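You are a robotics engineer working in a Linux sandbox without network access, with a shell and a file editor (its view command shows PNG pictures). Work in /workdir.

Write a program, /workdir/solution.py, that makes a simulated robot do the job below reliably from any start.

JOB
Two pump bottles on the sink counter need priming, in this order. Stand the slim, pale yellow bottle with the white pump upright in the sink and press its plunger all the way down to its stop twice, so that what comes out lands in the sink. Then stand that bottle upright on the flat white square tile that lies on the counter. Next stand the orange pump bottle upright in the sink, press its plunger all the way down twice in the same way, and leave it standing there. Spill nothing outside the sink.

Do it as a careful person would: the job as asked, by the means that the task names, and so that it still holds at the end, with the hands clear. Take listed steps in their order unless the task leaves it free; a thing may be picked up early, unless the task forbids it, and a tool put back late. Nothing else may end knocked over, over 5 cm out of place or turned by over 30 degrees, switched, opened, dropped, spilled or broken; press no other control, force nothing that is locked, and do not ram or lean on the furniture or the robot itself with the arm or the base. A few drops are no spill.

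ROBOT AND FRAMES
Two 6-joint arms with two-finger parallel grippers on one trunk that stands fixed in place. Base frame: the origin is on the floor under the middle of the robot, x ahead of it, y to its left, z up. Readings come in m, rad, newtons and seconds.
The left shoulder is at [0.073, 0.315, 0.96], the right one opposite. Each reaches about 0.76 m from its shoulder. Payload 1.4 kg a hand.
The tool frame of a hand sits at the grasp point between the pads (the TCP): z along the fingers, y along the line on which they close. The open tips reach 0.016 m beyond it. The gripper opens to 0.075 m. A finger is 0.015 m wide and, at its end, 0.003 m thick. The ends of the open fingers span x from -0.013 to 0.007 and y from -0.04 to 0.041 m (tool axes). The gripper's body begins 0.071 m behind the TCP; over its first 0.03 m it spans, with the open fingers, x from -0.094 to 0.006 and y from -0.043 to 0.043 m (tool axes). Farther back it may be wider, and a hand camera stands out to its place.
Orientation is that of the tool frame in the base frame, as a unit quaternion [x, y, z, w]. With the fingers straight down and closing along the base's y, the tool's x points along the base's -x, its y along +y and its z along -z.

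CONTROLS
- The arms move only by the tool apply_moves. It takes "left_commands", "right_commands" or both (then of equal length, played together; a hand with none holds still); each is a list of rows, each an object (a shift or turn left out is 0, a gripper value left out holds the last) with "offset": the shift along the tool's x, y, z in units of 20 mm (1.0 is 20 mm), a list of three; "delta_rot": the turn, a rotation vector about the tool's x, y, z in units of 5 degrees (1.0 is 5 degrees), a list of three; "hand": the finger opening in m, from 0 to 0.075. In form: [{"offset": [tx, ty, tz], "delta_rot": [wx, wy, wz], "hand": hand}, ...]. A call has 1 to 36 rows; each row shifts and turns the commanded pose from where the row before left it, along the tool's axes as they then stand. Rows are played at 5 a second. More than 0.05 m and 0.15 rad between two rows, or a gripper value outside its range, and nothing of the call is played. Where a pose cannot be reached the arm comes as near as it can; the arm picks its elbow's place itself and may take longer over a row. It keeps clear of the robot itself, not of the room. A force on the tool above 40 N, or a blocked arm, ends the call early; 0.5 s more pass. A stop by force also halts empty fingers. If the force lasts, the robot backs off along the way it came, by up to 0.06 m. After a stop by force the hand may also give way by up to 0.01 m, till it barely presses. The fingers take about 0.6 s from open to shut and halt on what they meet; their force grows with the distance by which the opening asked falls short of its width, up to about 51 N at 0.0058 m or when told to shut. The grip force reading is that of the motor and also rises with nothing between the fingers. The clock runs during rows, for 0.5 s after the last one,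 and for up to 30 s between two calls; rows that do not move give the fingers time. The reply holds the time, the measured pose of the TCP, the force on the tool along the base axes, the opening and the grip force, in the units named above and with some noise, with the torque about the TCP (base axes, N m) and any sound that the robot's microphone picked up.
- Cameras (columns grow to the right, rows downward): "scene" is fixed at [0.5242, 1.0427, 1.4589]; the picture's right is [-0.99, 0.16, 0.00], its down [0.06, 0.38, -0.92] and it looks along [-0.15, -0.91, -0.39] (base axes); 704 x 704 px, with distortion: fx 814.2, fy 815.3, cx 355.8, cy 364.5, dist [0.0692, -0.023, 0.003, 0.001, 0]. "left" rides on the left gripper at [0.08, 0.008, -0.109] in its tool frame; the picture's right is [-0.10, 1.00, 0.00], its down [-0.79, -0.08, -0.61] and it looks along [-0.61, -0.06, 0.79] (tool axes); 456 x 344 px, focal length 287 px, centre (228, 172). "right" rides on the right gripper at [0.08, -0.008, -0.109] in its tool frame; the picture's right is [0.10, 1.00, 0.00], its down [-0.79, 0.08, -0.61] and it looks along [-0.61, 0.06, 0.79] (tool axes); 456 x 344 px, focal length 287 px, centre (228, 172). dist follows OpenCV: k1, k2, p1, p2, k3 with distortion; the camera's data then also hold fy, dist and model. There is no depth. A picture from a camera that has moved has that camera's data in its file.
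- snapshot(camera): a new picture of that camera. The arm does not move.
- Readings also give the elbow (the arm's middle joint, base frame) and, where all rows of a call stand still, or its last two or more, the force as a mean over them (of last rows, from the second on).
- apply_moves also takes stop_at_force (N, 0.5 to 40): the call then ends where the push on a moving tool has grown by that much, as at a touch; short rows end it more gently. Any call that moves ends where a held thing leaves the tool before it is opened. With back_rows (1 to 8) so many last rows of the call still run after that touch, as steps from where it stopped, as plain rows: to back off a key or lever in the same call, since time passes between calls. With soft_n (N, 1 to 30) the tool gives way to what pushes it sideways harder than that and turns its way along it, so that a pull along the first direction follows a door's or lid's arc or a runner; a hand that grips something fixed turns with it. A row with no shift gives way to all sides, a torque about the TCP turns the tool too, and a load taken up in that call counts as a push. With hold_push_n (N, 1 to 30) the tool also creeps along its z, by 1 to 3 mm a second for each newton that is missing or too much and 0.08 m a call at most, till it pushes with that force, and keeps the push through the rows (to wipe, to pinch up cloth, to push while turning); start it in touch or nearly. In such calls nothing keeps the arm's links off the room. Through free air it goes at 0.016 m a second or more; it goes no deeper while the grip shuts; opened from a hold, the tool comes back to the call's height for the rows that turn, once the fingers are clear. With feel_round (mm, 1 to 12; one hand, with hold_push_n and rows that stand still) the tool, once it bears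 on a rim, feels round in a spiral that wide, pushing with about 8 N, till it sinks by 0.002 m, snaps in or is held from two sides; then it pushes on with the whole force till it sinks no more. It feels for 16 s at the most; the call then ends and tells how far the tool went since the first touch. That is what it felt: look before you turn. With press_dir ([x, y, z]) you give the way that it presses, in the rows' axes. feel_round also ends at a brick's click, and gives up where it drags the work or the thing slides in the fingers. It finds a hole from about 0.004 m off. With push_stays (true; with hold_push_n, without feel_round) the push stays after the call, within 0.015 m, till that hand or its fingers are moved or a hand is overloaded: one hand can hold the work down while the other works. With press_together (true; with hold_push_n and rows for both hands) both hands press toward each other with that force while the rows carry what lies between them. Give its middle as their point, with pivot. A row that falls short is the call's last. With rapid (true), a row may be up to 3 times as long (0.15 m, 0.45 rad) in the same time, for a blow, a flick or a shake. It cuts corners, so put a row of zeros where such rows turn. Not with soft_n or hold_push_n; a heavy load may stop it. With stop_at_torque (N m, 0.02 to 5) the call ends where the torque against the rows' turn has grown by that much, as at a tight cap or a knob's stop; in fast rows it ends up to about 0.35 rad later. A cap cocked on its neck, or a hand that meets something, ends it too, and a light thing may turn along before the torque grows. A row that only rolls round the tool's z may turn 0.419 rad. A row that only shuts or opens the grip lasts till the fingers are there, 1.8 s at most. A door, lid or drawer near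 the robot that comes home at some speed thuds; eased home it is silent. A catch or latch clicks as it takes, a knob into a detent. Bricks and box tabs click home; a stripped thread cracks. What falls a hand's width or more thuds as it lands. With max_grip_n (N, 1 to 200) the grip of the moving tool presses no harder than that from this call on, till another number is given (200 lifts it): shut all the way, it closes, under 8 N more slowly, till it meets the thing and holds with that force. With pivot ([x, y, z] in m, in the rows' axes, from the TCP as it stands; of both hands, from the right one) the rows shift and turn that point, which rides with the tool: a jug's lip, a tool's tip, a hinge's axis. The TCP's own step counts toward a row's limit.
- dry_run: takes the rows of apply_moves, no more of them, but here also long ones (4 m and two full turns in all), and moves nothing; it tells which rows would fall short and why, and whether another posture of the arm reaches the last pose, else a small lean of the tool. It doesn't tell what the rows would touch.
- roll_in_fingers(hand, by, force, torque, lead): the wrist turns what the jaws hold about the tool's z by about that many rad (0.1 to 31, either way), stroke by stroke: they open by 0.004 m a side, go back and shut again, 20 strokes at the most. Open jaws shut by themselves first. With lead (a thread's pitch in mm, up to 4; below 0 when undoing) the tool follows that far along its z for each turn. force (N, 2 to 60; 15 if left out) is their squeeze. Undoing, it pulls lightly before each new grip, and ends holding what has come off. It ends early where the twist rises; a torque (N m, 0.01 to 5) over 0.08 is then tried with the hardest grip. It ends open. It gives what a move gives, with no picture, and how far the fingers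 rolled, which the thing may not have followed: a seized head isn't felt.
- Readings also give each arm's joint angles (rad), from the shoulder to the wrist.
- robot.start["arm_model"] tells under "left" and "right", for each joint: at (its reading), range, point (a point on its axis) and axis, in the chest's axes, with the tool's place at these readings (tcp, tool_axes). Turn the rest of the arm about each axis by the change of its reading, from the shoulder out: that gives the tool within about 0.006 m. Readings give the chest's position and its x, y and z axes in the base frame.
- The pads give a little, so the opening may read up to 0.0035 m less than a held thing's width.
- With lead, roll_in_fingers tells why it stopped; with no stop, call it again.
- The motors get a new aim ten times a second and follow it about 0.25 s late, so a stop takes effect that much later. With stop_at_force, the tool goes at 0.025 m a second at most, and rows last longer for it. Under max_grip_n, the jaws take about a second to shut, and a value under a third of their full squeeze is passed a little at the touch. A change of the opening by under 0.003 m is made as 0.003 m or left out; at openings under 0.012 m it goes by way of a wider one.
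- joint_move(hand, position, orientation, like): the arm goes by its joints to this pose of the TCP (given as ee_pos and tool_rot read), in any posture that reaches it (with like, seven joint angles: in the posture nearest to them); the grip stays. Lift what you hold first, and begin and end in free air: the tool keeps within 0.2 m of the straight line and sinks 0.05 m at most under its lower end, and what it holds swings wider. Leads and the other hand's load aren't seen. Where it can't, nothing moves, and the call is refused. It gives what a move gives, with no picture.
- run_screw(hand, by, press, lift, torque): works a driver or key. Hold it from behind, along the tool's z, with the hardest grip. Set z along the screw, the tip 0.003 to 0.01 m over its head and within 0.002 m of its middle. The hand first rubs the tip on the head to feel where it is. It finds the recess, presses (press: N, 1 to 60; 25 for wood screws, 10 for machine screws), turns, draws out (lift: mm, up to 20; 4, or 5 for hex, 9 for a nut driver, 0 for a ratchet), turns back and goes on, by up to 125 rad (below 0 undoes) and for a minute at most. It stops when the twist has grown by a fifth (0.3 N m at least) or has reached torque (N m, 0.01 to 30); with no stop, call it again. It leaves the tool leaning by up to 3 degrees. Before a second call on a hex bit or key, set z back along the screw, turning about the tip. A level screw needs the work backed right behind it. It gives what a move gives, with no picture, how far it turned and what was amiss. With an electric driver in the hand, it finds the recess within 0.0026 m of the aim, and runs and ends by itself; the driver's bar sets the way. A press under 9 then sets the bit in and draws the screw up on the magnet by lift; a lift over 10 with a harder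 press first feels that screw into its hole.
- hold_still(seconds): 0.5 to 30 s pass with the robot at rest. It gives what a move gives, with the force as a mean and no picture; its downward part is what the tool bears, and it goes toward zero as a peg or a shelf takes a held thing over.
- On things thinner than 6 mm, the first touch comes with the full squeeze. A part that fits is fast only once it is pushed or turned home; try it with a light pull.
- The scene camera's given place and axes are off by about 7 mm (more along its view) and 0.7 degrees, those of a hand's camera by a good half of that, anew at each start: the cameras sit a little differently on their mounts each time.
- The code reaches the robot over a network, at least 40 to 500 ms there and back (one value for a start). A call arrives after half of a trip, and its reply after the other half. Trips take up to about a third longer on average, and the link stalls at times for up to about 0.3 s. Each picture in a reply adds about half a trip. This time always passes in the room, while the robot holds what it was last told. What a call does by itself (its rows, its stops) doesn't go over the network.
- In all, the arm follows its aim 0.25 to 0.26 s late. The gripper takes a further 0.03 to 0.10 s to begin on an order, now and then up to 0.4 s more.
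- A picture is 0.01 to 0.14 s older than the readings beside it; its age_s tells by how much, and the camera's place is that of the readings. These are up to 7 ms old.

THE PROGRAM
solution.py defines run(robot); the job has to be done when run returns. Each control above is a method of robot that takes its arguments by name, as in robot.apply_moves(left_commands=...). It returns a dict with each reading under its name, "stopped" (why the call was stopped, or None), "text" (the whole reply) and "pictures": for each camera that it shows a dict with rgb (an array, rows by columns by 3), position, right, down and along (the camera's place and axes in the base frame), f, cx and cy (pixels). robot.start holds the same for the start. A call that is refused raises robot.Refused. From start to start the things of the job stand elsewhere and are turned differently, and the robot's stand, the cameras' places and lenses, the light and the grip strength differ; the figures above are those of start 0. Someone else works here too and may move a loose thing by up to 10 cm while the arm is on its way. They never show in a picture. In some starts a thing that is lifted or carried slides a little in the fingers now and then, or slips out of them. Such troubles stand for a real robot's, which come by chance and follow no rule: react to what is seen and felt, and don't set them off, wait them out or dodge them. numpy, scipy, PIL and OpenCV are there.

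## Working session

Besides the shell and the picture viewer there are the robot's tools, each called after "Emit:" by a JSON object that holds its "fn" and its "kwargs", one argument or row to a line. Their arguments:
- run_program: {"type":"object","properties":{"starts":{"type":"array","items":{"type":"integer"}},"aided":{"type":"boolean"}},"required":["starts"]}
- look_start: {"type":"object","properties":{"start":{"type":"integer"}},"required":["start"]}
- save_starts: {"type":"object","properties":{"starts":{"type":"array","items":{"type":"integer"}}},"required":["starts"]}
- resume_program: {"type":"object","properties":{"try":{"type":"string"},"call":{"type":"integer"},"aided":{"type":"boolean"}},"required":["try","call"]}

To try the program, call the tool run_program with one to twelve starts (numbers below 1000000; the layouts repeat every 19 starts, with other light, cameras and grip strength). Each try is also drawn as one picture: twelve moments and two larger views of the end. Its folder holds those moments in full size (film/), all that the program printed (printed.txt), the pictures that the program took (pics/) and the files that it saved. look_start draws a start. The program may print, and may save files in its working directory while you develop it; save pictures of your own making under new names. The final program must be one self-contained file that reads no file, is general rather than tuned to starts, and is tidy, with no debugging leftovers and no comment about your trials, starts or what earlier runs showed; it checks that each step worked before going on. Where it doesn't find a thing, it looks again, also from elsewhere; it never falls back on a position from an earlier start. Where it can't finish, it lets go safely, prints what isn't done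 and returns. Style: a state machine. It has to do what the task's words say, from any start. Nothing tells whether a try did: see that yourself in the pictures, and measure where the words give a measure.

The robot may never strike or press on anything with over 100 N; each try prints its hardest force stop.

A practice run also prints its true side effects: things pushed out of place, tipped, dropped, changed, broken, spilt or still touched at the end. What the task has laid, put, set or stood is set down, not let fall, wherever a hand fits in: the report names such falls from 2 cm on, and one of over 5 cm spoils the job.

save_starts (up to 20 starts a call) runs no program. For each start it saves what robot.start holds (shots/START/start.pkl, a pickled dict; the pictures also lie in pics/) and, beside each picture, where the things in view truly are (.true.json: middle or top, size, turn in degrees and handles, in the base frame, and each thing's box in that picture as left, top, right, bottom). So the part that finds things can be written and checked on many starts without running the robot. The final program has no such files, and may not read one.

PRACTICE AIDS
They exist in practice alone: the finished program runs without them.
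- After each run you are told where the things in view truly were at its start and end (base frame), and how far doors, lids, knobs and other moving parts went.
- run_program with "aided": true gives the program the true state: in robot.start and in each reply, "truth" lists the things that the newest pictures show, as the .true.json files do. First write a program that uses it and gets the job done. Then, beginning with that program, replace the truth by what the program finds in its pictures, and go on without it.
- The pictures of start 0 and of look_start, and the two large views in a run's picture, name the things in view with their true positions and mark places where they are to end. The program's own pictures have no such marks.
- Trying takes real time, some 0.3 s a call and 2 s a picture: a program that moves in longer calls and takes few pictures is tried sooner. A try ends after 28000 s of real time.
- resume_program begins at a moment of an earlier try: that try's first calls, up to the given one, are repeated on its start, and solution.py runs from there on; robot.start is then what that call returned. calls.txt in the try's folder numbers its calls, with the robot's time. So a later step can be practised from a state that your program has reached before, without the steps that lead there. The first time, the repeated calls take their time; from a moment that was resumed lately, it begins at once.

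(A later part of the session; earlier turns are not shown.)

```bash
cd /workdir && cat src/40_job.py
```

```text
# ----------------------------------------------------------- state machine

LIFT = 0.035                # a carried bottle's foot above the counter
CARRY_Z = COUNTER_Z + LIFT
SINK_TILTS = np.arange(40, 49, 2) * DEG     # steep enough for the camera to clear the ledge
COUNTER_TILTS = np.arange(42, 76, 3) * DEG
SPARE = 0.012               # reach and room to keep in hand at a goal
HAND_CLEARANCE = 0.105      # from the other bottle's axis to the hand's middle line
NEAREST_LANE = 0.26         # x along which a bottle can still be carried past the trunk
PRESS_TILT = 48 * DEG
FLEX = 0.0003               # m / N by which the fingertips bend ahead under a press
SAG = 0.002                 # m / N by which a bottle's foot swings back as the hand stops bearing it
MAX_PRESS = 30.0
STROKES = 2
EMPTY = 0.003               # shut fingers that are closer than this hold nothing
MAX_SLIDE = 0.016           # of the collar from between the pads
MAX_LEAN = 4 * DEG          # of a bottle that is to be let go
NOD_NOISE = 3 * DEG         # a held bottle's lean toward the camera is not seen finer than this
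MAX_TROUBLES = 10
MAX_TRIPS = 12


class State(Enum):
    SURVEY = auto()
    LOOK = auto()
    PLAN = auto()
    APPROACH = auto()
    PICK = auto()
    CARRY = auto()
    SET_DOWN = auto()
    PUMP = auto()
    RECOVER = auto()
    GIVE_UP = auto()
    DONE = auto()


class Place(Enum):
    SINK = auto()
    LEDGE = auto()      # where one hand leaves a bottle for the other
    TILE = auto()


@dataclass
class Hold:
    """A bottle's foot and axis in the frame of the hand that holds it, and the opening of the fingers."""
    foot: np.ndarray
    axis: np.ndarray
    opening: float

    @classmethod
    def planned(cls, bottle, tilt, opening):
        axis = hand_axes(0.0, tilt).T @ UP
        return cls(-bottle.grip_height * axis, axis, opening)

    def pose(self, foot, heading, lean=0.0):
        """The hand's pose that puts the foot there; a lean swings the top back."""
        forward = unit(np.cross([0.0, 1.0, 0.0], self.axis))
        upright = np.array([forward, np.cross(self.axis, forward), self.axis])
        rot = turn(heading * UP) @ turn([0.0, -lean, 0.0]) @ upright
        return foot - rot @ self.foot, rot


@dataclass
class Trip:
    """One pick and place."""
    place: Place
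    tilt: float
    pick_heading: float
    goal: np.ndarray
    goal_heading: float


class Job:
    def __init__(self, robot):
        self.left, self.right = Hand(robot, "left"), Hand(robot, "right")
        self.yellow = Bottle("pale yellow bottle", 0.0185, 0.173, 1.7, pale_yellow)
        self.orange = Bottle("orange bottle", 0.026, 0.178, 3.3, orange)
        self.bottle = self.yellow   # the bottle being dealt with
        self.hand = self.left       # the hand at work
        self.at_bottle = False      # whether that hand is out over the counter
        self.ruled_out = set()      # (bottle, hand, place) of trips that are of no use as things stand
        self.sink = self.tile = self.trip = self.hold = None
        self.troubles = self.trips = 0

    def run(self):
        steps = {State.SURVEY: self.survey, State.LOOK: self.look, State.PLAN: self.plan,
                 State.APPROACH: self.approach, State.PICK: self.pick, State.CARRY: self.carry,
                 State.SET_DOWN: self.set_down, State.PUMP: self.pump, State.RECOVER: self.recover,
                 State.GIVE_UP: self.give_up}
        state = State.SURVEY
        while state is not State.DONE:
            try:
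                state = steps[state]()
            except Trouble as trouble:
                print(f"{state.name}: {trouble}")
                self.troubles += 1
                state = State.RECOVER if self.troubles <= MAX_TROUBLES else State.GIVE_UP

    # States. Each returns the next one or raises Trouble.

    def survey(self):
        """Raise both hands, calibrate their cameras, and find the sink and the loose things."""
        for hand in (self.left, self.right):
            hand.rise()
        left, right = self.left.sweep(self.troubles), self.right.sweep(self.troubles)
        self.sink = find_sink(left + right, (self.left.calibrate(left) + self.right.calibrate(right)) / 2)
        if self.sink is None:
            raise Trouble("the sink is not to be seen")
        self.find_things(left + right)
        return State.PLAN

    def look(self):
        """With both hands clear, see where everything stands now."""
        self.withdraw()
        views, places = [], []
        for place in (self.yellow.foot, self.orange.foot, self.tile):
            if place is not None and all(flat_distance(place, other) > 0.04 for other in places):
                hand = self.by_nearness(place)[0]
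                views.append(hand.look_toward(hand.bearing(place)))
                places.append(place)
        self.find_things(views)
        return State.PLAN

    def plan(self):
        """Choose the next step from where the bottles stand and how often they were pumped."""
        if self.at_bottle and self.is_finished(self.bottle):
            return State.LOOK
        to_do = [bottle for bottle in (self.yellow, self.orange) if not self.is_finished(bottle)]
        if not to_do:
            return State.DONE
        before = self.bottle, self.hand
        bottle = self.bottle = to_do[0]
        place = Place.TILE if bottle is self.yellow and bottle.strokes == STROKES else Place.SINK
        if bottle.foot is None or (place is Place.TILE and self.tile is None):
            print(f"The {bottle.name if bottle.foot is None else 'tile'} is nowhere to be seen.")
            return State.GIVE_UP
        if place is Place.SINK and is_sunk(bottle.foot):
            hand, self.trip = self.hand if self.at_bottle else self.by_nearness(bottle.foot)[0], None
        else:
            hand, self.trip = self.choose_trip(place)
        if self.at_bottle and (self.bottle, hand) != before:
            return State.LOOK
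        self.hand = hand
        return State.APPROACH

    def approach(self):
        """Bring the open fingers up to the bottle in stages, looking again at each."""
        hand, bottle, trip = self.hand, self.bottle, self.trip
        if not self.at_bottle:
            heading, tilt = (trip.pick_heading, trip.tilt) if trip else self.press_stance()
            self.partner(hand).park()
            hand.park(hand.bearing(bottle.foot - 0.25 * ahead(heading)))
            self.at_bottle = True
            for back, up, lowest in ((0.13, 0.03, 0.1), (0.05, 0.015, 0.045)):
                pos = bottle.foot - back * ahead(heading)
                pos[2] = max(pos[2] + bottle.grip_height + up, COUNTER_Z + lowest)
                hand.move((pos, hand_axes(heading, tilt)))
                self.sight_bottle(0.03)
        return State.PICK if trip else State.PUMP

    def pick(self):
        """Grip the bottle by its collar and lift it."""
        hand, bottle = self.hand, self.bottle
        for _ in range(4):
            hand.move(self.grip_pose(), speed=0.06, keep_trim=True)
            hand.settle()
            self.sight_bottle()
            if np.linalg.norm(bottle.foot + bottle.grip_height * UP - hand.pos) < 0.0035:
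                break
        else:
            raise Trouble(f"the fingers do not line up with the {bottle.name}")
        hand.grip(0.05, 0.036, 0.0, 0.0, 0.0)
        self.check_grip()
        self.hold = Hold.planned(bottle, self.trip.tilt, hand.opening)
        self.trips += 1
        hand.move(self.carry_pose(bottle.foot + LIFT * UP, self.trip.pick_heading), load=bottle.weight, speed=0.05)
        self.check_hold()
        if np.linalg.norm(self.hold.foot + bottle.grip_height * self.hold.axis) > MAX_SLIDE:
            raise Trouble(f"the {bottle.name} slid in the fingers")
        return State.CARRY

    def carry(self):
        """Bring the bottle over its goal, low and round the other bottle."""
        hand, trip = self.hand, self.trip
        if trip.place is Place.TILE:
            bearing = hand.bearing(self.tile) - hand.outward * 24 * DEG
            hand.retire(*self.route(hand.lookout(bearing)[0], bearing))
            self.feel_hold()
            self.aim_at_tile()
        hand.move(*self.route(trip.goal, trip.goal_heading), speed=0.12)
        self.check_hold()
        return State.SET_DOWN

    def set_down(self):
        """Lower the bottle until it bears upright on its foot, let go and see that it stands."""
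        hand, trip = self.hand, self.trip
        if trip.place is Place.SINK:
            hand.move(*[self.carry_pose(trip.goal + rise * UP, trip.goal_heading)
                        for rise in (0.15, 0.11, 0.07, LIFT)], speed=0.1)
            self.check_hold()
        for _ in range(3):
            self.lower(trip.goal, trip.goal_heading)
            self.check_hold()
            if (hand.rot @ self.hold.axis)[2] > np.cos(MAX_LEAN):
                break
        self.let_go(trip.goal)
        self.ruled_out.clear()
        if trip.place is Place.LEDGE:
            self.ruled_out.update((self.bottle, each, Place.LEDGE) for each in (self.left, self.right))
        hand.move((hand.pos + 0.03 * UP - 0.015 * ahead(hand.heading), hand.rot), speed=0.06)
        self.sight_bottle()
        return State.PLAN

    def pump(self):
        """Press the plunger to its stop with the shut fingertips, stroke by stroke."""
        hand, bottle = self.hand, self.bottle
        beside = hand.pos, hand.rot
        rot = hand_axes(hand.heading, self.press_tilt(hand.heading))
        hand.move((self.touch_point(rot) + 0.018 * UP, rot), speed=0.08)
        hand.settle(0.006)
        hand.grip(0.0, 0.0, 0.0)
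        while bottle.strokes < STROKES:
            self.hover(rot)
            self.press(rot)
        hand.grip(OPEN, OPEN, OPEN)
        hand.move(beside, speed=0.08)
        self.sight_bottle()
        return State.PLAN

    def recover(self):
        """Put down a bottle that is still held, and look afresh."""
        self.put_down()
        return State.SURVEY if self.sink is None else State.LOOK

    def give_up(self):
        """Put down what is held, clear the hand and tell what is left undone."""
        try:
            self.put_down()
            self.withdraw()
        except Trouble as trouble:
            print(f"Could not clear the hand: {trouble}")
        for bottle, place in ((self.yellow, "on the tile"), (self.orange, "in the sink")):
            if not self.is_finished(bottle):
                print(f"Not done: the {bottle.name}, pumped {bottle.strokes} of {STROKES} times, is to end {place}.")
        return State.DONE

    # Planning.

    @property
    def other(self):
        return self.orange if self.bottle is self.yellow else self.yellow

    @property
    def held_foot(self):
        return self.hand.pos + self.hand.rot @ self.hold.foot

    def is_over(self, spot):
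        return flat_distance(self.held_foot, spot) < 0.04

    def is_finished(self, bottle):
        if bottle.foot is None or bottle.strokes < STROKES:
            return False
        return self.on_tile(bottle.foot) if bottle is self.yellow else is_sunk(bottle.foot)

    def on_tile(self, foot):
        return self.tile is not None and flat_distance(foot, self.tile) < TILE_HALF - self.yellow.radius

    def by_nearness(self, place):
        return sorted((self.left, self.right), key=lambda hand: flat_distance(hand.base, place))

    def partner(self, hand):
        return self.right if hand is self.left else self.left

    def goals(self, hand, place):
        """Spots for the bottle's foot, the best first."""
        x, y = self.sink
        taker = self.partner(hand)
        if place is Place.TILE:
            return [self.tile] if hand is self.by_nearness(self.tile)[0] else []
        if place is Place.LEDGE:
            ledge = [np.array([x - SINK_HALF[0] - LEDGE_WIDTH / 2, aside, COUNTER_Z])
                     for aside in hand.outward * np.arange(0.04, 0.25, 0.02)]
            return [spot for spot in ledge if self.clearance(spot, taker.bearing(spot)) > HAND_CLEARANCE + 0.02]
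        spots = [np.array([x - short, y + hand.outward * aside, SINK_Z])
                 for short in (0.095, 0.105) for aside in np.r_[np.arange(0.13, -0.14, -0.02), 0.15]]
        hands = [hand]
        if self.bottle is self.yellow and hand.outward * self.tile[1] < 0:
            hands.append(taker)
        return sorted(spots, key=lambda spot: sum(self.awkwardness(each, spot) for each in hands))

    def awkwardness(self, hand, spot):
        """How far the hand has to tilt and swing to hold the bottle at a spot in the sink."""
        for tilt in SINK_TILTS:
            heading = self.free_heading(hand, spot, tilt, SPARE)
            if heading is not None:
                return min(tilt + 0.4 * abs(heading - hand.bearing(spot)), 52 * DEG)
        return 52 * DEG

    def clearance(self, foot, heading):
        """Distance from the other bottle to the wide part of a hand that works at this spot."""
        if self.other.foot is None:
            return np.inf
        offset = (self.other.foot - foot)[:2]
        along = np.clip(offset @ ahead(heading)[:2], -0.25, -0.035)
        return np.linalg.norm(offset - along * ahead(heading)[:2])

    def free_heading(self, hand, foot, tilt, spare=0.002):
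        """A heading from which the hand can hold the bottle at this spot, or None."""
        collar = foot + self.bottle.grip_height * UP
        for swing in (0, 10, -10, 20, -20, 30, -30, 40, -40):
            heading = hand.bearing(foot) + swing * DEG
            if self.clearance(foot, heading) > HAND_CLEARANCE + spare:
                beyond = collar + spare * ahead(heading) + 0.004 * UP
                return heading if hand.reaches(beyond, hand_axes(heading, tilt)) else None
        return None

    def plan_trip(self, hand, place):
        foot = self.bottle.foot
        deep = place is Place.SINK or is_sunk(foot)
        picks = [(tilt, self.free_heading(hand, foot, tilt, spare))
                 for spare in (SPARE, 0.002) for tilt in (SINK_TILTS if deep else COUNTER_TILTS)]
        picks = [(tilt, heading) for tilt, heading in picks if heading is not None]
        for goal in self.goals(hand, place) if picks else []:
            for tilt, pick_heading in picks:
                goal_heading = self.free_heading(hand, goal, tilt, SPARE)
                if goal_heading is not None:
                    return Trip(place, tilt, pick_heading, goal, goal_heading)
        return None

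    def choose_trip(self, place):
        """A hand and its trip to a place, or else to the ledge. Failing both, the orange bottle makes room."""
        if self.trips >= MAX_TRIPS:
            raise Trouble("the bottles have been moved too often")
        for stop in (place, Place.LEDGE):
            for hand in self.by_nearness(self.bottle.foot):
                trip = (self.bottle, hand, stop) not in self.ruled_out and self.plan_trip(hand, stop)
                if trip:
                    return hand, trip
        if self.bottle is self.orange or self.orange.foot is None:
            raise Trouble("no hand has the room or the reach for the next step")
        self.bottle = self.orange
        return self.choose_trip(Place.LEDGE)

    def grip_pose(self):
        """The hand's pose round the collar. If that turns out to be too far, the trip is planned anew."""
        hand, collar = self.hand, self.bottle.foot + self.bottle.grip_height * UP
        if not hand.reaches(collar, hand_axes(self.trip.pick_heading, self.trip.tilt)):
            trip = self.plan_trip(hand, self.trip.place)
            if trip is None:
                self.ruled_out.add((self.bottle, hand, self.trip.place))
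                raise Trouble(f"the {self.bottle.name} is out of the {hand.side} hand's reach")
            self.trip = trip
        return collar, hand_axes(self.trip.pick_heading, self.trip.tilt)

    def touch_point(self, rot):
        """Where the hand is when its fingertips rest on the pump's head."""
        return self.bottle.foot + (self.bottle.height + HEAD_HEIGHT) * UP - rot @ FINGERTIP

    def press_tilt(self, heading):
        for tilt in PRESS_TILT + np.arange(0, 13, 2) * DEG:
            rot = hand_axes(heading, tilt)
            if self.hand.reaches(self.touch_point(rot) + 0.025 * UP, rot):
                return tilt
        raise Trouble(f"the pump of the {self.bottle.name} is out of reach")

    def press_stance(self):
        heading = self.free_heading(self.hand, self.bottle.foot, 60 * DEG)
        if heading is None:
            raise Trouble(f"the hand cannot get at the pump of the {self.bottle.name}")
        return heading, self.press_tilt(heading)

    def route(self, goal, goal_heading):
        """Poses that take the held bottle up, back to a lane along the counter, along it and in to a goal."""
        start, start_heading = np.r_[self.hand.pos[:2], self.held_foot[2]], self.hand.heading
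        rise = [self.carry_pose(np.r_[self.held_foot[:2], z], start_heading)
                for z in np.arange(CARRY_Z, start[2] + 0.005, -0.04)[::-1]]
        for lane in min(start[0], goal[0]) - np.arange(0.0, 0.5, 0.02):
            corners = np.array([np.r_[(foot - back * (foot[0] - lane) / np.cos(heading) * ahead(heading))[:2], heading]
                                for foot, heading, back in ((start, start_heading, 0), (start, start_heading, 1),
                                                            (goal, goal_heading, 1), (goal, goal_heading, 0))])
            steps = np.vstack([np.linspace(a, b, 2 + int(flat_distance(a, b) / 0.04))[1:]
                               for a, b in zip(corners, corners[1:])])
            if lane < NEAREST_LANE or all(self.clearance(step, step[2]) > HAND_CLEARANCE - 0.005 for step in steps):
                break
        return rise + [self.carry_pose(np.array([x, y, CARRY_Z]), heading) for x, y, heading in steps]

    def carry_pose(self, foot, heading):
        """The hand's pose for a foot's place, leaning the bottle only to reach it."""
        for lean in np.arange(0, 31, 2) * DEG:
            pose = self.hold.pose(foot, heading, lean)
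            if self.hand.reaches(*pose):
                return pose
        raise Trouble(f"the {self.hand.side} hand cannot carry the bottle that far")

    # Looking.

    def find_things(self, views):
        """Find the bottles and the tile in these views, with more views for what they do not show."""
        feet, tile = {}, None
        for attempt in range(3):
            if attempt:
                views = self.left.sweep(attempt) + self.right.sweep(attempt)
            for bottle in {self.yellow, self.orange} - set(feet):
                seen = find_bottle(views, bottle, self.sink)
                if seen:
                    feet[bottle] = seen.foot
            if tile is None:
                hulls = [hull(bottle, foot) for bottle, foot in feet.items() if not is_sunk(foot)]
                tile = find_tile([view.past(hulls) for view in views], self.sink, self.tile)
            if len(feet) == 2 and tile is not None:
                break
        if tile is not None:
            self.tile = tile
        for bottle in (self.yellow, self.orange):
            bottle.foot = self.grounded(feet[bottle]) if bottle in feet else None

    def grounded(self, foot):
        """A measured foot, put at the height of what it stands on."""
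        return np.r_[foot[:2], SINK_Z if is_sunk(foot) else TILE_Z if self.on_tile(foot) else COUNTER_Z]

    def view_of(self, foot):
        view = self.hand.look()
        return view.into(self.sink) if is_sunk(foot) else view

    def sight_bottle(self, within=0.018):
        """Measure where the bottle stands, from close by. Its height also tells the hand's own."""
        bottle = self.bottle
        seen = locate_bottle(self.view_of(bottle.foot), bottle, bottle.foot, within=within)
        if not seen or seen.axis[2] < np.cos(5 * DEG) or np.linalg.norm(seen.foot - bottle.foot) > within + 0.01:
            raise Trouble(f"the {bottle.name} does not stand where it was")
        foot = seen.foot + bottle.height * (seen.axis - UP)
        bottle.foot = self.grounded(foot)
        self.hand.offset = self.hand.offset + bottle.foot - foot

    def aim_at_tile(self):
        """Look for the tile again, past the bottle in the hand."""
        hand, trip = self.hand, self.trip
        tile = find_tile([hand.look()], self.sink, self.tile)
        for swing in (24, 0, -45):
            if tile is None:
                view = hand.look_toward(hand.bearing(self.tile) + hand.outward * swing * DEG)
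                tile = find_tile([view], self.sink, self.tile)
        if tile is None:
            raise Trouble("the tile is not to be seen")
        self.tile = tile
        heading = self.free_heading(hand, tile, trip.tilt)
        if heading is None:
            raise Trouble("the tile cannot be reached with this grip")
        trip.goal, trip.goal_heading = tile, heading

    def check_grip(self):
        if self.hand.opening < EMPTY:
            raise Trouble(f"the {self.bottle.name} is not in the fingers")

    def has_slid(self):
        return abs(self.hand.opening - self.hold.opening) > 0.002

    def feel_hold(self):
        if self.has_slid():
            self.check_hold()

    def check_hold(self):
        """Measure how the bottle now sits in the fingers. If it slid out of sight, take it to hang by its head."""
        self.check_grip()
        hand, bottle, hold, slid = self.hand, self.bottle, self.hold, self.has_slid()
        seen = locate_held(self.view_of(self.held_foot), bottle, self.held_foot, hand.rot @ hold.axis, slid)
        if not seen:
            if slid:
                self.hold = Hold(-(bottle.height + HEAD_HEIGHT) * hold.axis, hold.axis, hand.opening)
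            raise Trouble(f"the {bottle.name} is not seen in the fingers")
        top, axis = (seen.foot + bottle.height * seen.axis - hand.pos) @ hand.rot, seen.axis @ hand.rot
        nod = np.cross(hold.axis, axis)[1]
        axis = turn([0.0, -np.clip(nod, -NOD_NOISE, NOD_NOISE), 0.0]) @ axis
        self.hold = Hold(top - bottle.height * axis, axis, hand.opening)

    # Moving.

    def withdraw(self):
        """Take the fingers up and back, off the bottle, and park the hand."""
        hand = self.hand
        if self.at_bottle:
            if hand.opening < OPEN - 0.005:
                hand.grip(OPEN, OPEN, OPEN)
            pos, rot, back = hand.pos, hand.rot, -ahead(hand.heading)
            clear = pos + min(0.12, flat_distance(pos, hand.base) - 0.2) * back
            clear[2] = max(pos[2] + 0.02, COUNTER_Z + 0.14)
            hand.retire((pos + 0.03 * back + 0.02 * UP, rot), (clear, rot), load=0.0)
            self.at_bottle = False

    def lower(self, goal, heading):
        """Bring the held bottle down on a spot until it sinks no more."""
        hand = self.hand
        pos, rot = self.hold.pose(goal, heading)
        hand.move((pos + 0.012 * UP, rot), load=self.bottle.weight, speed=0.05)
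        hand.settle(0.003)
        pos = pos + SAG * hand.load * ahead(heading)
        hand.move((pos, rot), load=0.0, speed=0.015, keep_trim=True)
        for _ in range(7):
            height = hand.pos[2]
            hand.move((np.r_[pos[:2], height - 0.002], rot), load=hand.load - 0.7, speed=0.02, keep_trim=True)
            if hand.pos[2] > height - 0.0015:
                break
        else:
            raise Trouble(f"the {self.bottle.name} finds nothing to stand on")
        hand.move((np.r_[pos[:2], hand.pos[2]], rot), load=0.0, keep_trim=True)

    def let_go(self, spot):
        self.hold, self.bottle.foot = None, spot
        self.hand.release()

    def put_down(self):
        """Stand a held bottle on the goal if it is over that; else, and if that fails, where it came from."""
        hand, trip = self.hand, self.trip
        if self.hold and hand.opening > EMPTY:
            self.feel_hold()
            origin = self.bottle.foot, trip.pick_heading
            spot, heading = (trip.goal, trip.goal_heading) if self.is_over(trip.goal) else origin
            trip.goal, trip.goal_heading = origin
            if not self.is_over(spot):
                hand.move(*self.route(spot, heading), load=self.bottle.weight, speed=0.12)
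            self.lower(spot, heading)
            self.let_go(spot)
        self.hold = None

    def hover(self, rot):
        """Centre the fingertips just over the pump's head."""
        hand = self.hand
        for _ in range(4):
            hand.move((self.touch_point(rot) + 0.008 * UP, rot), speed=0.03, keep_trim=True)
            hand.settle()
            self.sight_bottle()
            if flat_distance(hand.pos, self.touch_point(rot)) < 0.0028:
                return
        raise Trouble(f"the fingertips do not line up with the {self.bottle.name}")

    def press(self, rot):
        """One stroke: lean on the head until it is seen to be down, a little harder still, and ease off."""
        hand, bottle = self.hand, self.bottle
        touch, forward = self.touch_point(rot), ahead(hand.heading)

        def lean(force):
            for step in np.linspace(-hand.load, force, 1 + int(np.ceil(abs(force + hand.load) / 3.5)))[1:]:
                hand.add_trim(0.6 * hand.miss() * [1, 1, 0, 0.5, 0.5, 0.5])
                pos = np.r_[(touch - FLEX * step * forward)[:2], min(hand.pos[2], touch[2])]
                hand.move((pos, rot), load=-step, speed=0.02, keep_trim=True)

        lean(1.0)
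        force, fault = 10.0, "does not reach its stop"
        while force <= MAX_PRESS:
            lean(force)
            view = self.view_of(bottle.foot)
            tip = hand.pos + hand.rot @ FINGERTIP
            seen = locate_bottle(view, bottle, tip - (bottle.height + HEAD_HEIGHT - 0.8 * STROKE) * UP,
                                 within=0.012, sway=0.3 * DEG, headless=True)
            top = seen.foot + bottle.height * seen.axis if seen else None
            if top is None or flat_distance(tip, top) > 0.007:
                fault = "slides from under the fingertips"
                break
            travel = plunger_travel(view, top, seen.axis, tip)
            print(f"{force:.0f}:{travel * 1000:.0f}", end=" ")  #DEV
            if travel > STROKE - 0.0009:
                lean(1.2 * force)
                bottle.strokes, fault = bottle.strokes + 1, None
                break
            force += np.clip(force * (STROKE - 0.0004 - travel) / (travel + 0.002), 1.5, 7.0)
        lean(0.5)
        hand.move((touch + 0.016 * UP, rot), load=0.0, speed=0.04)
        if fault:
            raise Trouble(f"the plunger of the {bottle.name} {fault}")


def run(robot):
    Job(robot).run()
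```

```bash
cd /workdir && cat src/30_arm.py src/35_hand.py
```

```text
# -------------------------------------------------------------------- arms

class Chain:
    """Kinematics of one arm."""

    def __init__(self, model, chest):
        used = np.linalg.norm(model["axis"], axis=1) > 0.5
        self.rest = np.array(model["at"])[used]
        self.axes = unit(np.array(model["axis"])[used])
        self.points = np.array(model["point"])[used] + chest
        self.limits = np.array(model["range"])[used] + [0.05, -0.05]
        self.limits[2, 0] = ELBOW_STRAIGHTEST
        self.tcp = np.array(model["tcp"]) + chest
        self.tool = turn(turn_vector(np.array(model["tool_axes"]).T))

    def forward(self, joints):
        """Position, axes and Jacobian of the tool."""
        rot, shift, axes, points = np.eye(3), np.zeros(3), [], []
        turns = turn(self.axes * (joints - self.rest)[:, None])
        for axis, point, step in zip(self.axes, self.points, turns):
            axes.append(rot @ axis)
            points.append(rot @ point + shift)
            shift = shift + rot @ (point - step @ point)
            rot = rot @ step
        pos = rot @ self.tcp + shift
        jacobian = np.hstack([np.cross(axes, pos - np.array(points)), axes]).T
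        return pos, rot @ self.tool, jacobian

    def inverse(self, pos, rot):
        """Joint angles nearest to a pose, and whether they reach it."""
        joints = self.rest.copy()
        for _ in range(30):
            now, axes, jacobian = self.forward(joints)
            error = POSE_WEIGHTS * np.r_[pos - now, turn_vector(rot @ axes.T)]
            slopes = POSE_WEIGHTS * jacobian.T
            for _ in range(2):
                step = np.linalg.solve(slopes @ slopes.T + 1e-5 * np.eye(6), slopes @ error)
                slopes[np.clip(joints + step, *self.limits.T) == joints] = 0.0
            if np.abs(step).max() < 1e-4:
                break
            joints = np.clip(joints + step * min(1.0, 0.5 / np.abs(step).max()), *self.limits.T)
        return joints, np.linalg.norm(error) < 2e-4


class Arm:
    """One arm, with its sag under load and its crooked readings taken out."""

    def __init__(self, robot, side):
        self.robot, self.side = robot, side
        self.reading = robot.start
        self.chain = Chain(robot.start["arm_model"][side], np.array(robot.start["chest position"]))
        self.base = self.chain.points[0] * [1, 1, 0]
        self.outward = np.sign(self.base[1])
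        self.skew = np.eye(3)           # true tool axes, in the read ones
        self.offset = np.zeros(3)       # true position, from the read one
        self.sent = self.read_pose()    # the pose that the rows have led to
        self.aim = self.read_pose()     # the read pose that is wanted
        self.load = 0.0                 # upward force that the hand is to exert
        self.trim = np.zeros(6)         # joint offsets against friction

    def read_pose(self):
        return (np.array(self.reading[self.side + "_ee_pos"]),
                Rotation.from_quat(self.reading[self.side + "_tool_rot"]).as_matrix())

    @property
    def pos(self):
        return self.read_pose()[0] + self.offset

    @property
    def rot(self):
        return self.read_pose()[1] @ self.skew

    @property
    def opening(self):
        return self.reading[self.side + "_gripper_width"]

    @property
    def heading(self):
        return np.arctan2(-self.rot[0, 1], self.rot[1, 1])

    def bearing(self, point):
        return np.arctan2(point[1] - self.base[1], point[0] - self.base[0])

    def as_read(self, pos, rot):
        return pos - self.offset, rot @ self.skew.T

    def reaches(self, pos, rot):
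        return self.chain.inverse(*self.as_read(pos, rot))[1]

    def command(self, pos, rot, load, trim):
        """The pose to ask for so that the soft joints end at a read pose."""
        joints = self.chain.inverse(pos, rot)[0]
        give = self.chain.forward(joints)[2][2] * load / JOINT_STIFFNESS
        return self.chain.forward(joints + give + trim)[:2]

    def play(self, poses, openings=()):
        """Send one row for each commanded pose."""
        rows = []
        for (last_pos, last_rot), (pos, rot) in zip([self.sent] + poses, poses):
            rows.append({"offset": (last_rot.T @ (pos - last_pos) / 0.02).tolist(),
                         "delta_rot": (turn_vector(last_rot.T @ rot) / (5 * DEG)).tolist()})
        for row, opening in zip(rows, openings):
            row["hand"] = float(opening)
        for first in range(0, len(rows), 36):
            try:
                self.reading = self.robot.apply_moves(**{self.side + "_commands": rows[first:first + 36]})
            except self.robot.Refused as refusal:
                raise Trouble(f"a move of the {self.side} arm was refused: {refusal}") from refusal
            self.sent = poses[:first + 36][-1]
            if self.reading["stopped"]:
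                self.forget_commands()
                raise Trouble(f"the {self.side} arm was stopped: {self.reading['stopped']}")

    def forget_commands(self):
        self.sent = self.aim = self.read_pose()
        self.load, self.trim = 0.0, np.zeros(6)

    def move(self, *waypoints, load=None, speed=0.16, keep_trim=False):
        """Go through (position, axes) waypoints, easing in and out."""
        load = self.load if load is None else load
        trim = self.trim if keep_trim else np.zeros(6)
        path = [self.aim] + [self.as_read(*pose) for pose in waypoints]
        legs = [(b[0] - a[0], turn_vector(a[1].T @ b[1])) for a, b in zip(path, path[1:])]
        times = np.cumsum([0.0] + [max(np.linalg.norm(shift) / speed, np.linalg.norm(spin) / 0.5, 1e-3)
                                   for shift, spin in legs])
        count = int(np.ceil(5 * max(times[-1], abs(load - self.load) / 10)))
        pace = np.r_[0.5, np.ones(count - 1), 0.5] if count > 1 else np.ones(1)
        poses = []
        for part in np.cumsum(pace) / pace.sum():
            along = np.interp(part * times[-1], times, np.arange(len(path)))
            leg = min(int(along), len(legs) - 1)
            poses.append(self.command(path[leg][0] + (along - leg) * legs[leg][0],
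                                      path[leg][1] @ turn((along - leg) * legs[leg][1]),
                                      self.load + part * (load - self.load),
                                      self.trim + part * (trim - self.trim)))
        self.aim, self.load, self.trim = path[-1], load, trim
        self.play(poses)

    def miss(self):
        """Shift and turn from the read pose to the wanted one."""
        pos, rot = self.read_pose()
        return np.r_[self.aim[0] - pos, turn_vector(self.aim[1] @ rot.T)]

    def add_trim(self, miss):
        """Offset the joints to undo a miss; less so along an arm that is nearly straight."""
        slopes = POSE_WEIGHTS * self.chain.forward(self.chain.inverse(*self.aim)[0])[2].T
        trim = self.trim + np.linalg.solve(slopes @ slopes.T + 1e-3 * np.eye(6), slopes @ (POSE_WEIGHTS * miss))
        self.trim = trim / max(1.0, np.abs(trim).max() / MAX_TRIM)

    def settle(self, within=0.0015):
        """Work off the error that friction has left."""
        for _ in range(4):
            miss = self.miss()
            if np.linalg.norm(miss[:3]) < within and np.linalg.norm(miss[3:]) < DEG:
                return
            before = self.trim
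            self.add_trim(0.7 * miss)
            self.play([self.command(*self.aim, self.load, trim) for trim in np.linspace(before, self.trim, 4)[1:]])
        if np.linalg.norm(self.miss()[:3]) > 0.008:
            raise Trouble(f"the {self.side} hand does not get to its place")

    def grip(self, *openings):
        """Stand still and take the fingers through these openings."""
        self.play([self.sent] * len(openings), openings)


class Hand(Arm):
    """An arm with its camera and its standard moves."""

    def __init__(self, robot, side):
        super().__init__(robot, side)
        self.mount = np.zeros(3)    # the camera's true place on the hand, from the given one
        self.lookout_offset = self.offset

    def look(self):
        picture = self.robot.snapshot(camera=self.side)["pictures"][self.side]
        return View(picture, *self.read_pose(), self.opening).correct(self.skew, self.offset, self.mount)

    def rise(self):
        """Back away from the counter, then come up over it."""
        bearing = self.bearing(self.pos)
        if self.pos[2] < COUNTER_Z + 0.15:
            self.move((self.base + 0.19 * ahead(bearing) + (self.pos[2] + 0.04) * UP, hand_axes(bearing, 0.0)),
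                      self.lookout(bearing))

    def lookout(self, bearing, swing=0.0):
        """A pose in front of the counter from which the camera overlooks it."""
        return self.base + 0.2 * ahead(bearing) + (COUNTER_Z + 0.22) * UP, hand_axes(bearing + swing, 30 * DEG)

    def retire(self, *waypoints, load=None):
        """Come back to the lookout through these waypoints."""
        self.move(*waypoints, self.lookout(self.bearing(waypoints[-1][0])), load=load, speed=0.13)
        self.offset = self.lookout_offset

    def park(self, bearing=0.0, swing=0.0):
        self.move(*[self.lookout(angle, swing) for angle in np.linspace(self.bearing(self.pos), bearing, 4)])

    def look_toward(self, heading, swing=0.0):
        """A view from the lookout; a swing moves the camera aside."""
        self.park(heading - swing, swing)
        return self.look()

    def sweep(self, attempt):
        """Views of the counter from the outside inward, from other places at each attempt."""
        swing = (0, 25, -25)[attempt % 3] * DEG
        return [self.look_toward(self.outward * angle * DEG + swing / 3, swing) for angle in (32, 11, -10, -31)]

    def calibrate(self, views):
        """Learn the errors of the readings from a sweep, and correct it. Gives the x of the sink's middle."""
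        mount = measure_mount(views)
        if mount is None:
            raise Trouble(f"the {self.side} camera does not make out the fingertips")
        skew = measure_skew([view.correct(self.skew, self.offset, mount) for view in views], self.skew)
        counter = find_counter([view.correct(skew, self.offset, mount) for view in views])
        if counter is None:
            raise Trouble(f"the {self.side} camera does not make out the counter")
        self.skew, self.offset, self.mount = skew, self.offset + (COUNTER_Z - counter[1]) * UP, mount
        self.lookout_offset = self.offset
        for view in views:
            view.correct(self.skew, self.offset, self.mount)
        return counter[0]

    def release(self):
        """Open slowly at first, so that a leaning bottle rights itself gently."""
        width = self.opening
        self.grip(*np.minimum(width + np.array([0.001, 0.004, 0.008, 0.012, 0.018, 0.026]), OPEN), OPEN, OPEN)
```

```bash
cd /workdir && cat src/22_bottles.py src/24_counter.py; cat dev/ed.py
```

```text
# ----------------------------------------------------------------- bottles

LAST = []  #DEV
NEAR, SKYLINE = "near", "skyline"
STEM_SHAPE = [(0.014, STEM_RADIUS, 0.006, STEM_RADIUS)], []
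HEAD_SHAPE = ([(0.0312, 0.009, 0.0288, 0.0112), (0.0272, HEAD_RADIUS, 0.0228, HEAD_RADIUS)],
              [(HEAD_HEIGHT, 0.0089, SKYLINE), (HEAD_HEIGHT, 0.0089, NEAR), (0.0218, HEAD_RADIUS, NEAR)])


@dataclass
class Sighting:
    foot: np.ndarray
    axis: np.ndarray
    edges: float    # how well the outline fits, from 0 to 1
    hue: float      # how well the colour fits, from 0 to 1
    extent: int     # points of the outline in view

    def merit(self):
        return self.edges + 0.45 * self.hue

    def is_likely(self):
        return self.edges > 0.38 and self.merit() > 0.58

    def is_sure(self):
        return self.edges > 0.52 and self.hue > 0.6 and self.extent > (85 if is_sunk(self.foot) else 150)


def ramp(value, low, high):
    return np.clip((value - low) / (high - low), 0.0, 1.0)


def pale_yellow(red, yellow):
    return ramp(np.minimum(yellow - 1.5 * red, yellow + 2 * red), 0.025, 0.085) * ramp(yellow, 0.6, 0.45)


def orange(red, yellow):
    return ramp(red, 0.08, 0.2) * ramp(yellow, 0.2, 0.5)


def best_on_grid(score, centre, spans, steps, rounds=3):
    """The best-scoring point about a centre and its score, on ever finer grids."""
    spans, steps = np.array(spans, float), np.array(steps, float)
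    for _ in range(rounds):
        ticks = [np.arange(-count, count + 1) for count in np.round(spans / steps)]
        grid = centre + np.stack(np.meshgrid(*ticks), axis=-1).reshape(-1, len(steps)) * steps
        scores = np.concatenate([score(part) for part in np.array_split(grid, 1 + len(grid) // 2000)])
        nearness = -1e-4 * np.linalg.norm((grid - centre) / steps, axis=1)
        centre, spans, steps = grid[np.argmax(scores + nearness)], steps * (spans > 0), steps / 3
    return centre, scores.max()


def colour_match(view, bottle, axis=UP, length=None):
    """A score for places of the foot: the bottle's colour inside its outline, and not around it."""
    colour = np.dstack([bottle.colour(*view.tints) * view.free, view.free]).astype(np.float32)
    top, radius = bottle.height, bottle.radius
    rows = np.linspace(top - 0.032, top - (length or top - 0.008), 7)
    patches = [(0.6, [(side * radius, 0.0, row) for side in (-0.88, -0.55, 0.55, 0.88) for row in rows]),
               (0.4, [(side, COLLAR_RADIUS, top - COLLAR_HEIGHT - down)
                      for side in (-0.007, 0.0, 0.007) for down in (0.002, 0.006)]),
               (-0.35, [(side * radius, 0.0, row) for side in (1.12, 1.4) for row in rows]),
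               (-0.35, [(side * radius, 0.0, row) for side in (-1.12, -1.4) for row in rows]),
               (-0.5, [(side, COLLAR_RADIUS, top - COLLAR_HEIGHT + up)
                       for side in (-0.007, 0.0, 0.007) for up in (0.002, 0.008)]),
               (-0.15, [(side * radius, radius, -0.006) for side in (-0.5, 0.0, 0.5)])]

    def score(feet):
        side = unit(np.cross(feet - view.position, axis))
        frames = np.stack([side, np.cross(side, axis), np.broadcast_to(axis, side.shape)], axis=1)
        total = 0.0
        for weight, patch in patches:
            coloured, seen = sample(colour, view.project(feet[:, None] + np.array(patch) @ frames)).mean(axis=1).T
            total = total + weight * coloured / np.maximum(seen, 0.3)
        return total
    return score


def body_shape(bottle):
    """Walls, each from a height and radius to another, and rims, each a height, radius and side."""
    full, foot = bottle.radius, -bottle.height
    return ([(-0.002, COLLAR_RADIUS, -0.017, COLLAR_RADIUS), (-0.023, 0.001 + 0.71 * full, -0.029, 0.92 * full),
             (-0.031, 0.94 * full, -0.041, full), (-0.043, full, foot + 0.006, full + 0.0002)],
            [(0.0, COLLAR_RADIUS - 0.001, SKYLINE), (-COLLAR_HEIGHT, COLLAR_RADIUS, NEAR),
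             (foot + 0.001, 0.92 * full, NEAR)])


def outline(shape, top, axis, eye):
    """Points and tangents of the edges that a round shape shows to an eye."""
    walls, rims = shape
    side = unit(np.cross(top - eye, axis))
    frame = np.array([np.cross(side, axis), side, axis])
    distance, _, eye_height = frame @ (eye - top)
    points, tangents = [], []
    for high, high_radius, low, low_radius in walls:
        slope = (high_radius - low_radius) / (high - low)
        for height in np.arange(high, low - 1e-6, -0.002):
            radius = low_radius + slope * (height - low)
            cos = np.clip((radius - slope * (height - eye_height)) / distance, -1.0, 1.0)
            for sin in np.sqrt(1 - cos ** 2) * np.array([-1, 1]):
                points.append([radius * cos, radius * sin, height])
                tangents.append([slope * cos, slope * sin, 1.0])
    for height, radius, shown in rims:
        middle = np.pi if shown == SKYLINE and eye_height > height else 0.0
        for angle in middle + np.arcsin(np.linspace(-0.85, 0.85, 14)):
            points.append([radius * np.cos(angle), radius * np.sin(angle), height])
            tangents.append([-np.sin(angle), np.cos(angle), 0.0])
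    return top + np.array(points) @ frame, np.array(tangents) @ frame


def bottle_outline(bottle, top, axis, eye, headless):
    shapes = [body_shape(bottle)] if headless else [body_shape(bottle), STEM_SHAPE, HEAD_SHAPE]
    return map(np.vstack, zip(*(outline(shape, top, axis, eye) for shape in shapes)))


def hull(bottle, foot):
    """Points that enclose a standing bottle."""
    ring = foot + np.array([ahead(angle) for angle in np.arange(12) * 30 * DEG]) * (bottle.radius + 0.003)
    return np.vstack([ring, ring + (bottle.height + HEAD_HEIGHT) * UP])


def nearest_edges(view, points, tangents, reach):
    """For each point of an outline: its normal, the offset of the likeliest edge and a weight."""
    offsets = np.arange(-3 * reach - 1, 3 * reach + 1.1, 0.25)
    normals, contrast = view.edge_profiles(points, tangents, offsets)
    middle = contrast[:, 1:-1]
    peaks = (middle > contrast[:, :-2]) & (middle >= contrast[:, 2:]) & (contrast[:, :-2] * contrast[:, 2:] > 0)
    strength = middle / (middle + FAINT_EDGE)
    weights = peaks * strength / (1 + (offsets[1:-1] / reach) ** 2)
    best = np.argmax(weights * np.sqrt(middle), axis=1)
    return normals, offsets[1:-1][best], weights[np.arange(len(best)), best]


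def fit_outline(view, bottle, foot, axis, sway, headless):
    """Snap a bottle's outline to the picture's edges. Gives foot, axis and how well each point fits."""
    top, lean = foot + bottle.height * axis, np.zeros(3)
    prior = np.diag(np.r_[np.full(3, 0.02), np.full(3, sway)] ** -2.0)
    for reach in (2, 2, 1.5, 1, 1, 1):
        points, tangents = bottle_outline(bottle, top, turn(lean) @ axis, view.position, headless)
        normals, offsets, weights = nearest_edges(view, points, tangents, reach)
        pixels = view.project(points)
        slopes = np.einsum("nij,nj->ni", view.project(points[:, None] + 1e-5 * np.eye(3)) - pixels[:, None], normals)
        slopes = np.hstack([slopes, np.cross(points - top, slopes)]) / 1e-5
        weighted = slopes.T * weights ** 2
        step = np.linalg.solve(weighted @ slopes + prior, weighted @ offsets - prior[:, 3:] @ lean)
        top, lean = top + step[:3], lean + step[3:]
    axis = turn(lean) @ axis
    return top - bottle.height * axis, axis, weights[sample(view.free, pixels) > 0.5]


def best_fit(view, bottle, foot, axis, sway, headless):
    """The best of the fits begun a little nearer to the camera, and leaning to and fro."""
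    neck_height = bottle.height - COLLAR_HEIGHT
    sight = foot + neck_height * axis - view.position
    nods = np.outer([0, -1, 1] if sway > DEG else [0], sway * unit(np.cross(sight, axis)))
    fits = [fit_outline(view, bottle, view.position + scale * sight - neck_height * start, start,
                        min(sway, DEG), headless)
            for scale in (1.0, 0.97, 0.94) for start in turn(nods) @ axis]
    return max(fits, key=lambda fit: fit[2].sum() / (len(fit[2]) + 10))


def search_outline(view, bottle, foot, axis, sway, headless, prior):
    """Slide a bottle's outline over the picture near a place. Gives the best score, foot and axis."""
    top = foot + bottle.height * axis
    sight = top - view.position
    side = unit(np.cross(sight, axis))
    pixel = np.linalg.norm(sight) / view.focal
    shifts = np.array([sight, pixel * side, pixel * unit(np.cross(side, sight))])
    points, tangents = bottle_outline(bottle, top, axis, view.position, headless)
    seen = sample(view.free, view.project(points)) > 0.5
    points, tangents = points[seen], tangents[seen]
    leaning = np.outer((points - top) @ axis, side)
    if len(points) < 40:
        return -np.inf, foot, axis

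    def score(moves):
        shift = moves[:, :3] @ shifts
        edges = view.edge_match(points + shift[:, None] + moves[:, 3:, None] * leaning, tangents)
        return edges.mean(axis=1) + prior(foot + shift)

    move, best = best_on_grid(score, np.zeros(4), [0.21, 12, 12, 3 * sway], [0.035, 2, 2, 2 * DEG], rounds=2)
    axis = unit(axis + move[3] * side)
    return best, top + move[:3] @ shifts - bottle.height * axis, axis


def locate_bottle(view, bottle, expected, axis=UP, within=0.018, sway=0.3 * DEG, headless=False):
    """A sighting of a bottle whose foot is expected about there, or None."""
    colour = colour_match(view, bottle, axis, 0.045 if is_sunk(expected) else 0.09)
    coloured, _ = best_on_grid(colour, expected, [within, within, min(within, 0.03)], [0.006] * 3, rounds=1)
    sight = unit(expected + bottle.height * axis - view.position)

    def prior(feet):
        return 0.2 * colour(feet) - 0.03 * ((feet - expected) @ sight / within) ** 2

    best, foot, axis = max((search_outline(view, bottle, start, axis, sway, headless, prior)
                            for start in (expected, coloured)), key=lambda found: found[0])
    if best < 0.2:
        return None
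    foot, axis, edges = best_fit(view, bottle, foot, axis, sway, headless)
    hue = colour_match(view, bottle, axis, 0.045)(foot[None])[0]
    if len(edges) > 70 and not view.shows(foot + (bottle.height - COLLAR_HEIGHT - 0.014) * axis):
        hue = max(hue, 0.3)     # the coloured body is out of sight
    LAST[:] = foot, axis, edges.mean(), hue, len(edges)  #DEV
    seen = Sighting(foot, axis, edges.mean(), hue, len(edges))
    return seen if seen.is_likely() else None


def locate_held(view, bottle, foot, axis, slid):
    """A sighting of a bottle in the fingers, or None. One that may have slid is sought further down too."""
    def sight(slide):
        return locate_bottle(view, bottle, foot - slide * axis, axis, sway=3.4 * DEG, headless=not slide)

    seen = sight(0.0)
    if seen and seen.hue > 0.5 and not slid:
        return seen
    return max(filter(None, (seen, sight(0.018), sight(0.036))), key=Sighting.merit, default=None)


def find_bottle(views, bottle, sink):
    """The best sighting of a bottle that stands anywhere on the counter or in the sink, or None."""
    front = sink[0] - SINK_HALF[0] - LEDGE_WIDTH
    spots = np.dstack(np.meshgrid(front + np.arange(0.0, 0.42, 0.014), np.arange(-0.75, 0.75, 0.007), COUNTER_Z))
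    inside = np.all(np.abs(spots[..., :2] - sink) < SINK_HALF - 0.015, axis=-1)
    searches = [(view, spots[~inside], None) for view in views]
    searches += [(view.into(sink), spots[inside] + (SINK_Z - COUNTER_Z) * UP, 0.045) for view in views]
    sightings = []
    for view, feet, length in searches:
        scores = colour_match(view, bottle, UP, length)(feet)
        for _ in range(2):
            foot = feet[np.argmax(scores)]
            seen = locate_bottle(view, bottle, foot) if scores.max() > 0.3 else None
            if seen and seen.is_sure() and abs(seen.foot[2] - foot[2]) < 0.025:
                sightings.append(seen)
            scores[np.linalg.norm(feet - foot, axis=1) < 0.06] = 0.0
    return max(sightings, key=lambda seen: seen.edges * seen.hue * seen.extent, default=None)


def plunger_travel(view, top, axis, tip):
    """How far a fingertip has pushed the pump's head toward the top of the collar."""
    points, tangents = outline(HEAD_SHAPE, top, axis, view.position)
    travels = np.arange(-0.001, STROKE + 0.0015, 0.0001)
    gaps = (tip - top) @ axis - (HEAD_HEIGHT - travels)
    edges = view.edge_match(points - travels[:, None, None] * axis, tangents).mean(axis=1)
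    return travels[np.argmax(edges - (gaps / 0.01) ** 2)]


# ------------------------------------------------------------ sink and tile

def find_counter(views):
    """The x of the sink's middle and the counter's z, from where the pale counter ends. Or None."""
    front, under = -SINK_HALF[0] - LEDGE_WIDTH, -COUNTER_THICKNESS
    pairs = np.array([pair for y in np.linspace(-0.3, 0.3, 25) for gap in (0.002, 0.006)
                      for pair in ([(front, y, under + gap), (front, y, under - gap)],
                                   [(SINK_TO_WALL - 3 * gap, y, 0.0), (SINK_TO_WALL, y, gap)])])

    def score(places):
        found = seen = 0.0
        for view in views:
            pixels = view.project(pairs + places[:, None, None])
            light, free = sample(view.shades, pixels)[..., 0] + 12, sample(view.free, pixels).min(axis=2)
            found = found + (free * (light[..., 0] - light[..., 1]) / light.sum(axis=2)).mean(axis=1)
            seen = seen + free.mean(axis=1)
        return found / (seen + 0.1)

    guess = np.array([0.7, views[0].position[1], COUNTER_Z])
    (x, _, z), contrast = best_on_grid(score, guess, [0.18, 0.0, 0.03], [0.004] * 3, rounds=2)
    return (x, z) if contrast > 0.2 else None


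def find_sink(views, x):
    """The middle of the sink, from its rim, or None."""
    deep, wide = SINK_HALF
    ends = [(along * deep, side * wide, z, 1, 0, 0) for side in (-1, 1)
            for z in (0.0, -COUNTER_THICKNESS) for along in np.linspace(-1, 1, 24)]
    sides = [(side * deep, along * wide, z, 0, 1, 0)
             for side, z in ((-1, 0.0), (1, 0.0), (1, -COUNTER_THICKNESS)) for along in np.linspace(-1, 1, 24)]
    points, tangents = np.hsplit(np.array(ends + sides), 2)
    places = np.dstack(np.meshgrid(x + np.arange(-0.012, 0.013, 0.004), np.arange(-0.36, 0.36, 0.003), COUNTER_Z))
    scores = np.mean([view.edge_match(points + places[:, :, None], tangents).mean(axis=2).max(axis=1)
                      for view in views], axis=0)
    scores = blur(scores, 3.0).ravel()
    return np.array([x, places[np.argmax(scores), 0, 1]]) if scores.max() > 0.04 else None


def tile_in_view(view, sink):
    """The score and middle of the likeliest plain square that is whiter than the counter on all sides."""
    step = 0.003
    corner = np.array([sink[0] - SINK_HALF[0] - LEDGE_WIDTH, -0.8, TILE_Z - 0.003])
    ground = corner + step * np.dstack(np.meshgrid(np.arange(130), np.arange(533), 0))
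    pixels = view.project(ground)
    slopes = np.dstack(np.gradient(blur(sample(np.log(view.rgb[..., 2] + 12), pixels), 1.0))[::-1])
    slopes /= np.linalg.norm(slopes, axis=-1, keepdims=True) + 0.008
    slopes[cv2.erode(sample(view.free, pixels), np.ones((5, 5))) < 0.5] = 0.0
    slopes[np.all(np.abs(ground[..., :2] - sink) < SINK_HALF, axis=-1)] = 0.0

    def score(poses):
        angles = poses[:, 2:] + np.arange(4) * np.pi / 2
        outward = np.stack([np.cos(angles), np.sin(angles)], axis=-1)[:, :, None]
        square = TILE_HALF * (outward + outward[..., ::-1] * [-1, 1] * np.linspace(-0.85, 0.85, 7)[:, None])
        border, inside = (sample(slopes, (poses[:, None, None, :2] + size * square - corner[:2]) / step)
                          for size in (1.0, 0.6))
        sides = np.sort(-(border * outward).sum(axis=-1).mean(axis=2))
        return sides @ [0.25, 0.35, 0.25, 0.15] - np.linalg.norm(inside, axis=-1).mean(axis=(1, 2)) / 2

    middle = np.array([corner[0] + 0.19, view.position[1], 0.0])
    pose, best = best_on_grid(score, middle, [0.16, 0.45, 45 * DEG], [0.005, 0.005, 9 * DEG])
    return best, np.r_[pose[:2], TILE_Z]


def find_tile(views, sink, last):
    """The middle of the tile's top, or None. Where it was last seen, fainter signs of it will do."""
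    def merit(found):
        return found[0] + 0.15 * (last is not None and flat_distance(found[1], last) < 0.03)

    best = max((tile_in_view(view, sink) for view in views), key=merit)
    return best[1] if merit(best) > 0.45 else None


class Ed:
    def __init__(s,p): s.p='/workdir/'+p;s.s=open(s.p).read()
    def sub(s,a,b):
        assert s.s.count(a)==1,(a,s.s.count(a));s.s=s.s.replace(a,b);return s
    def between(s,a,b,new):
        i=s.s.index(a);j=s.s.index(b,i);s.s=s.s[:i]+new+s.s[j:];return s
    def save(s): open(s.p,'w').write(s.s)
```

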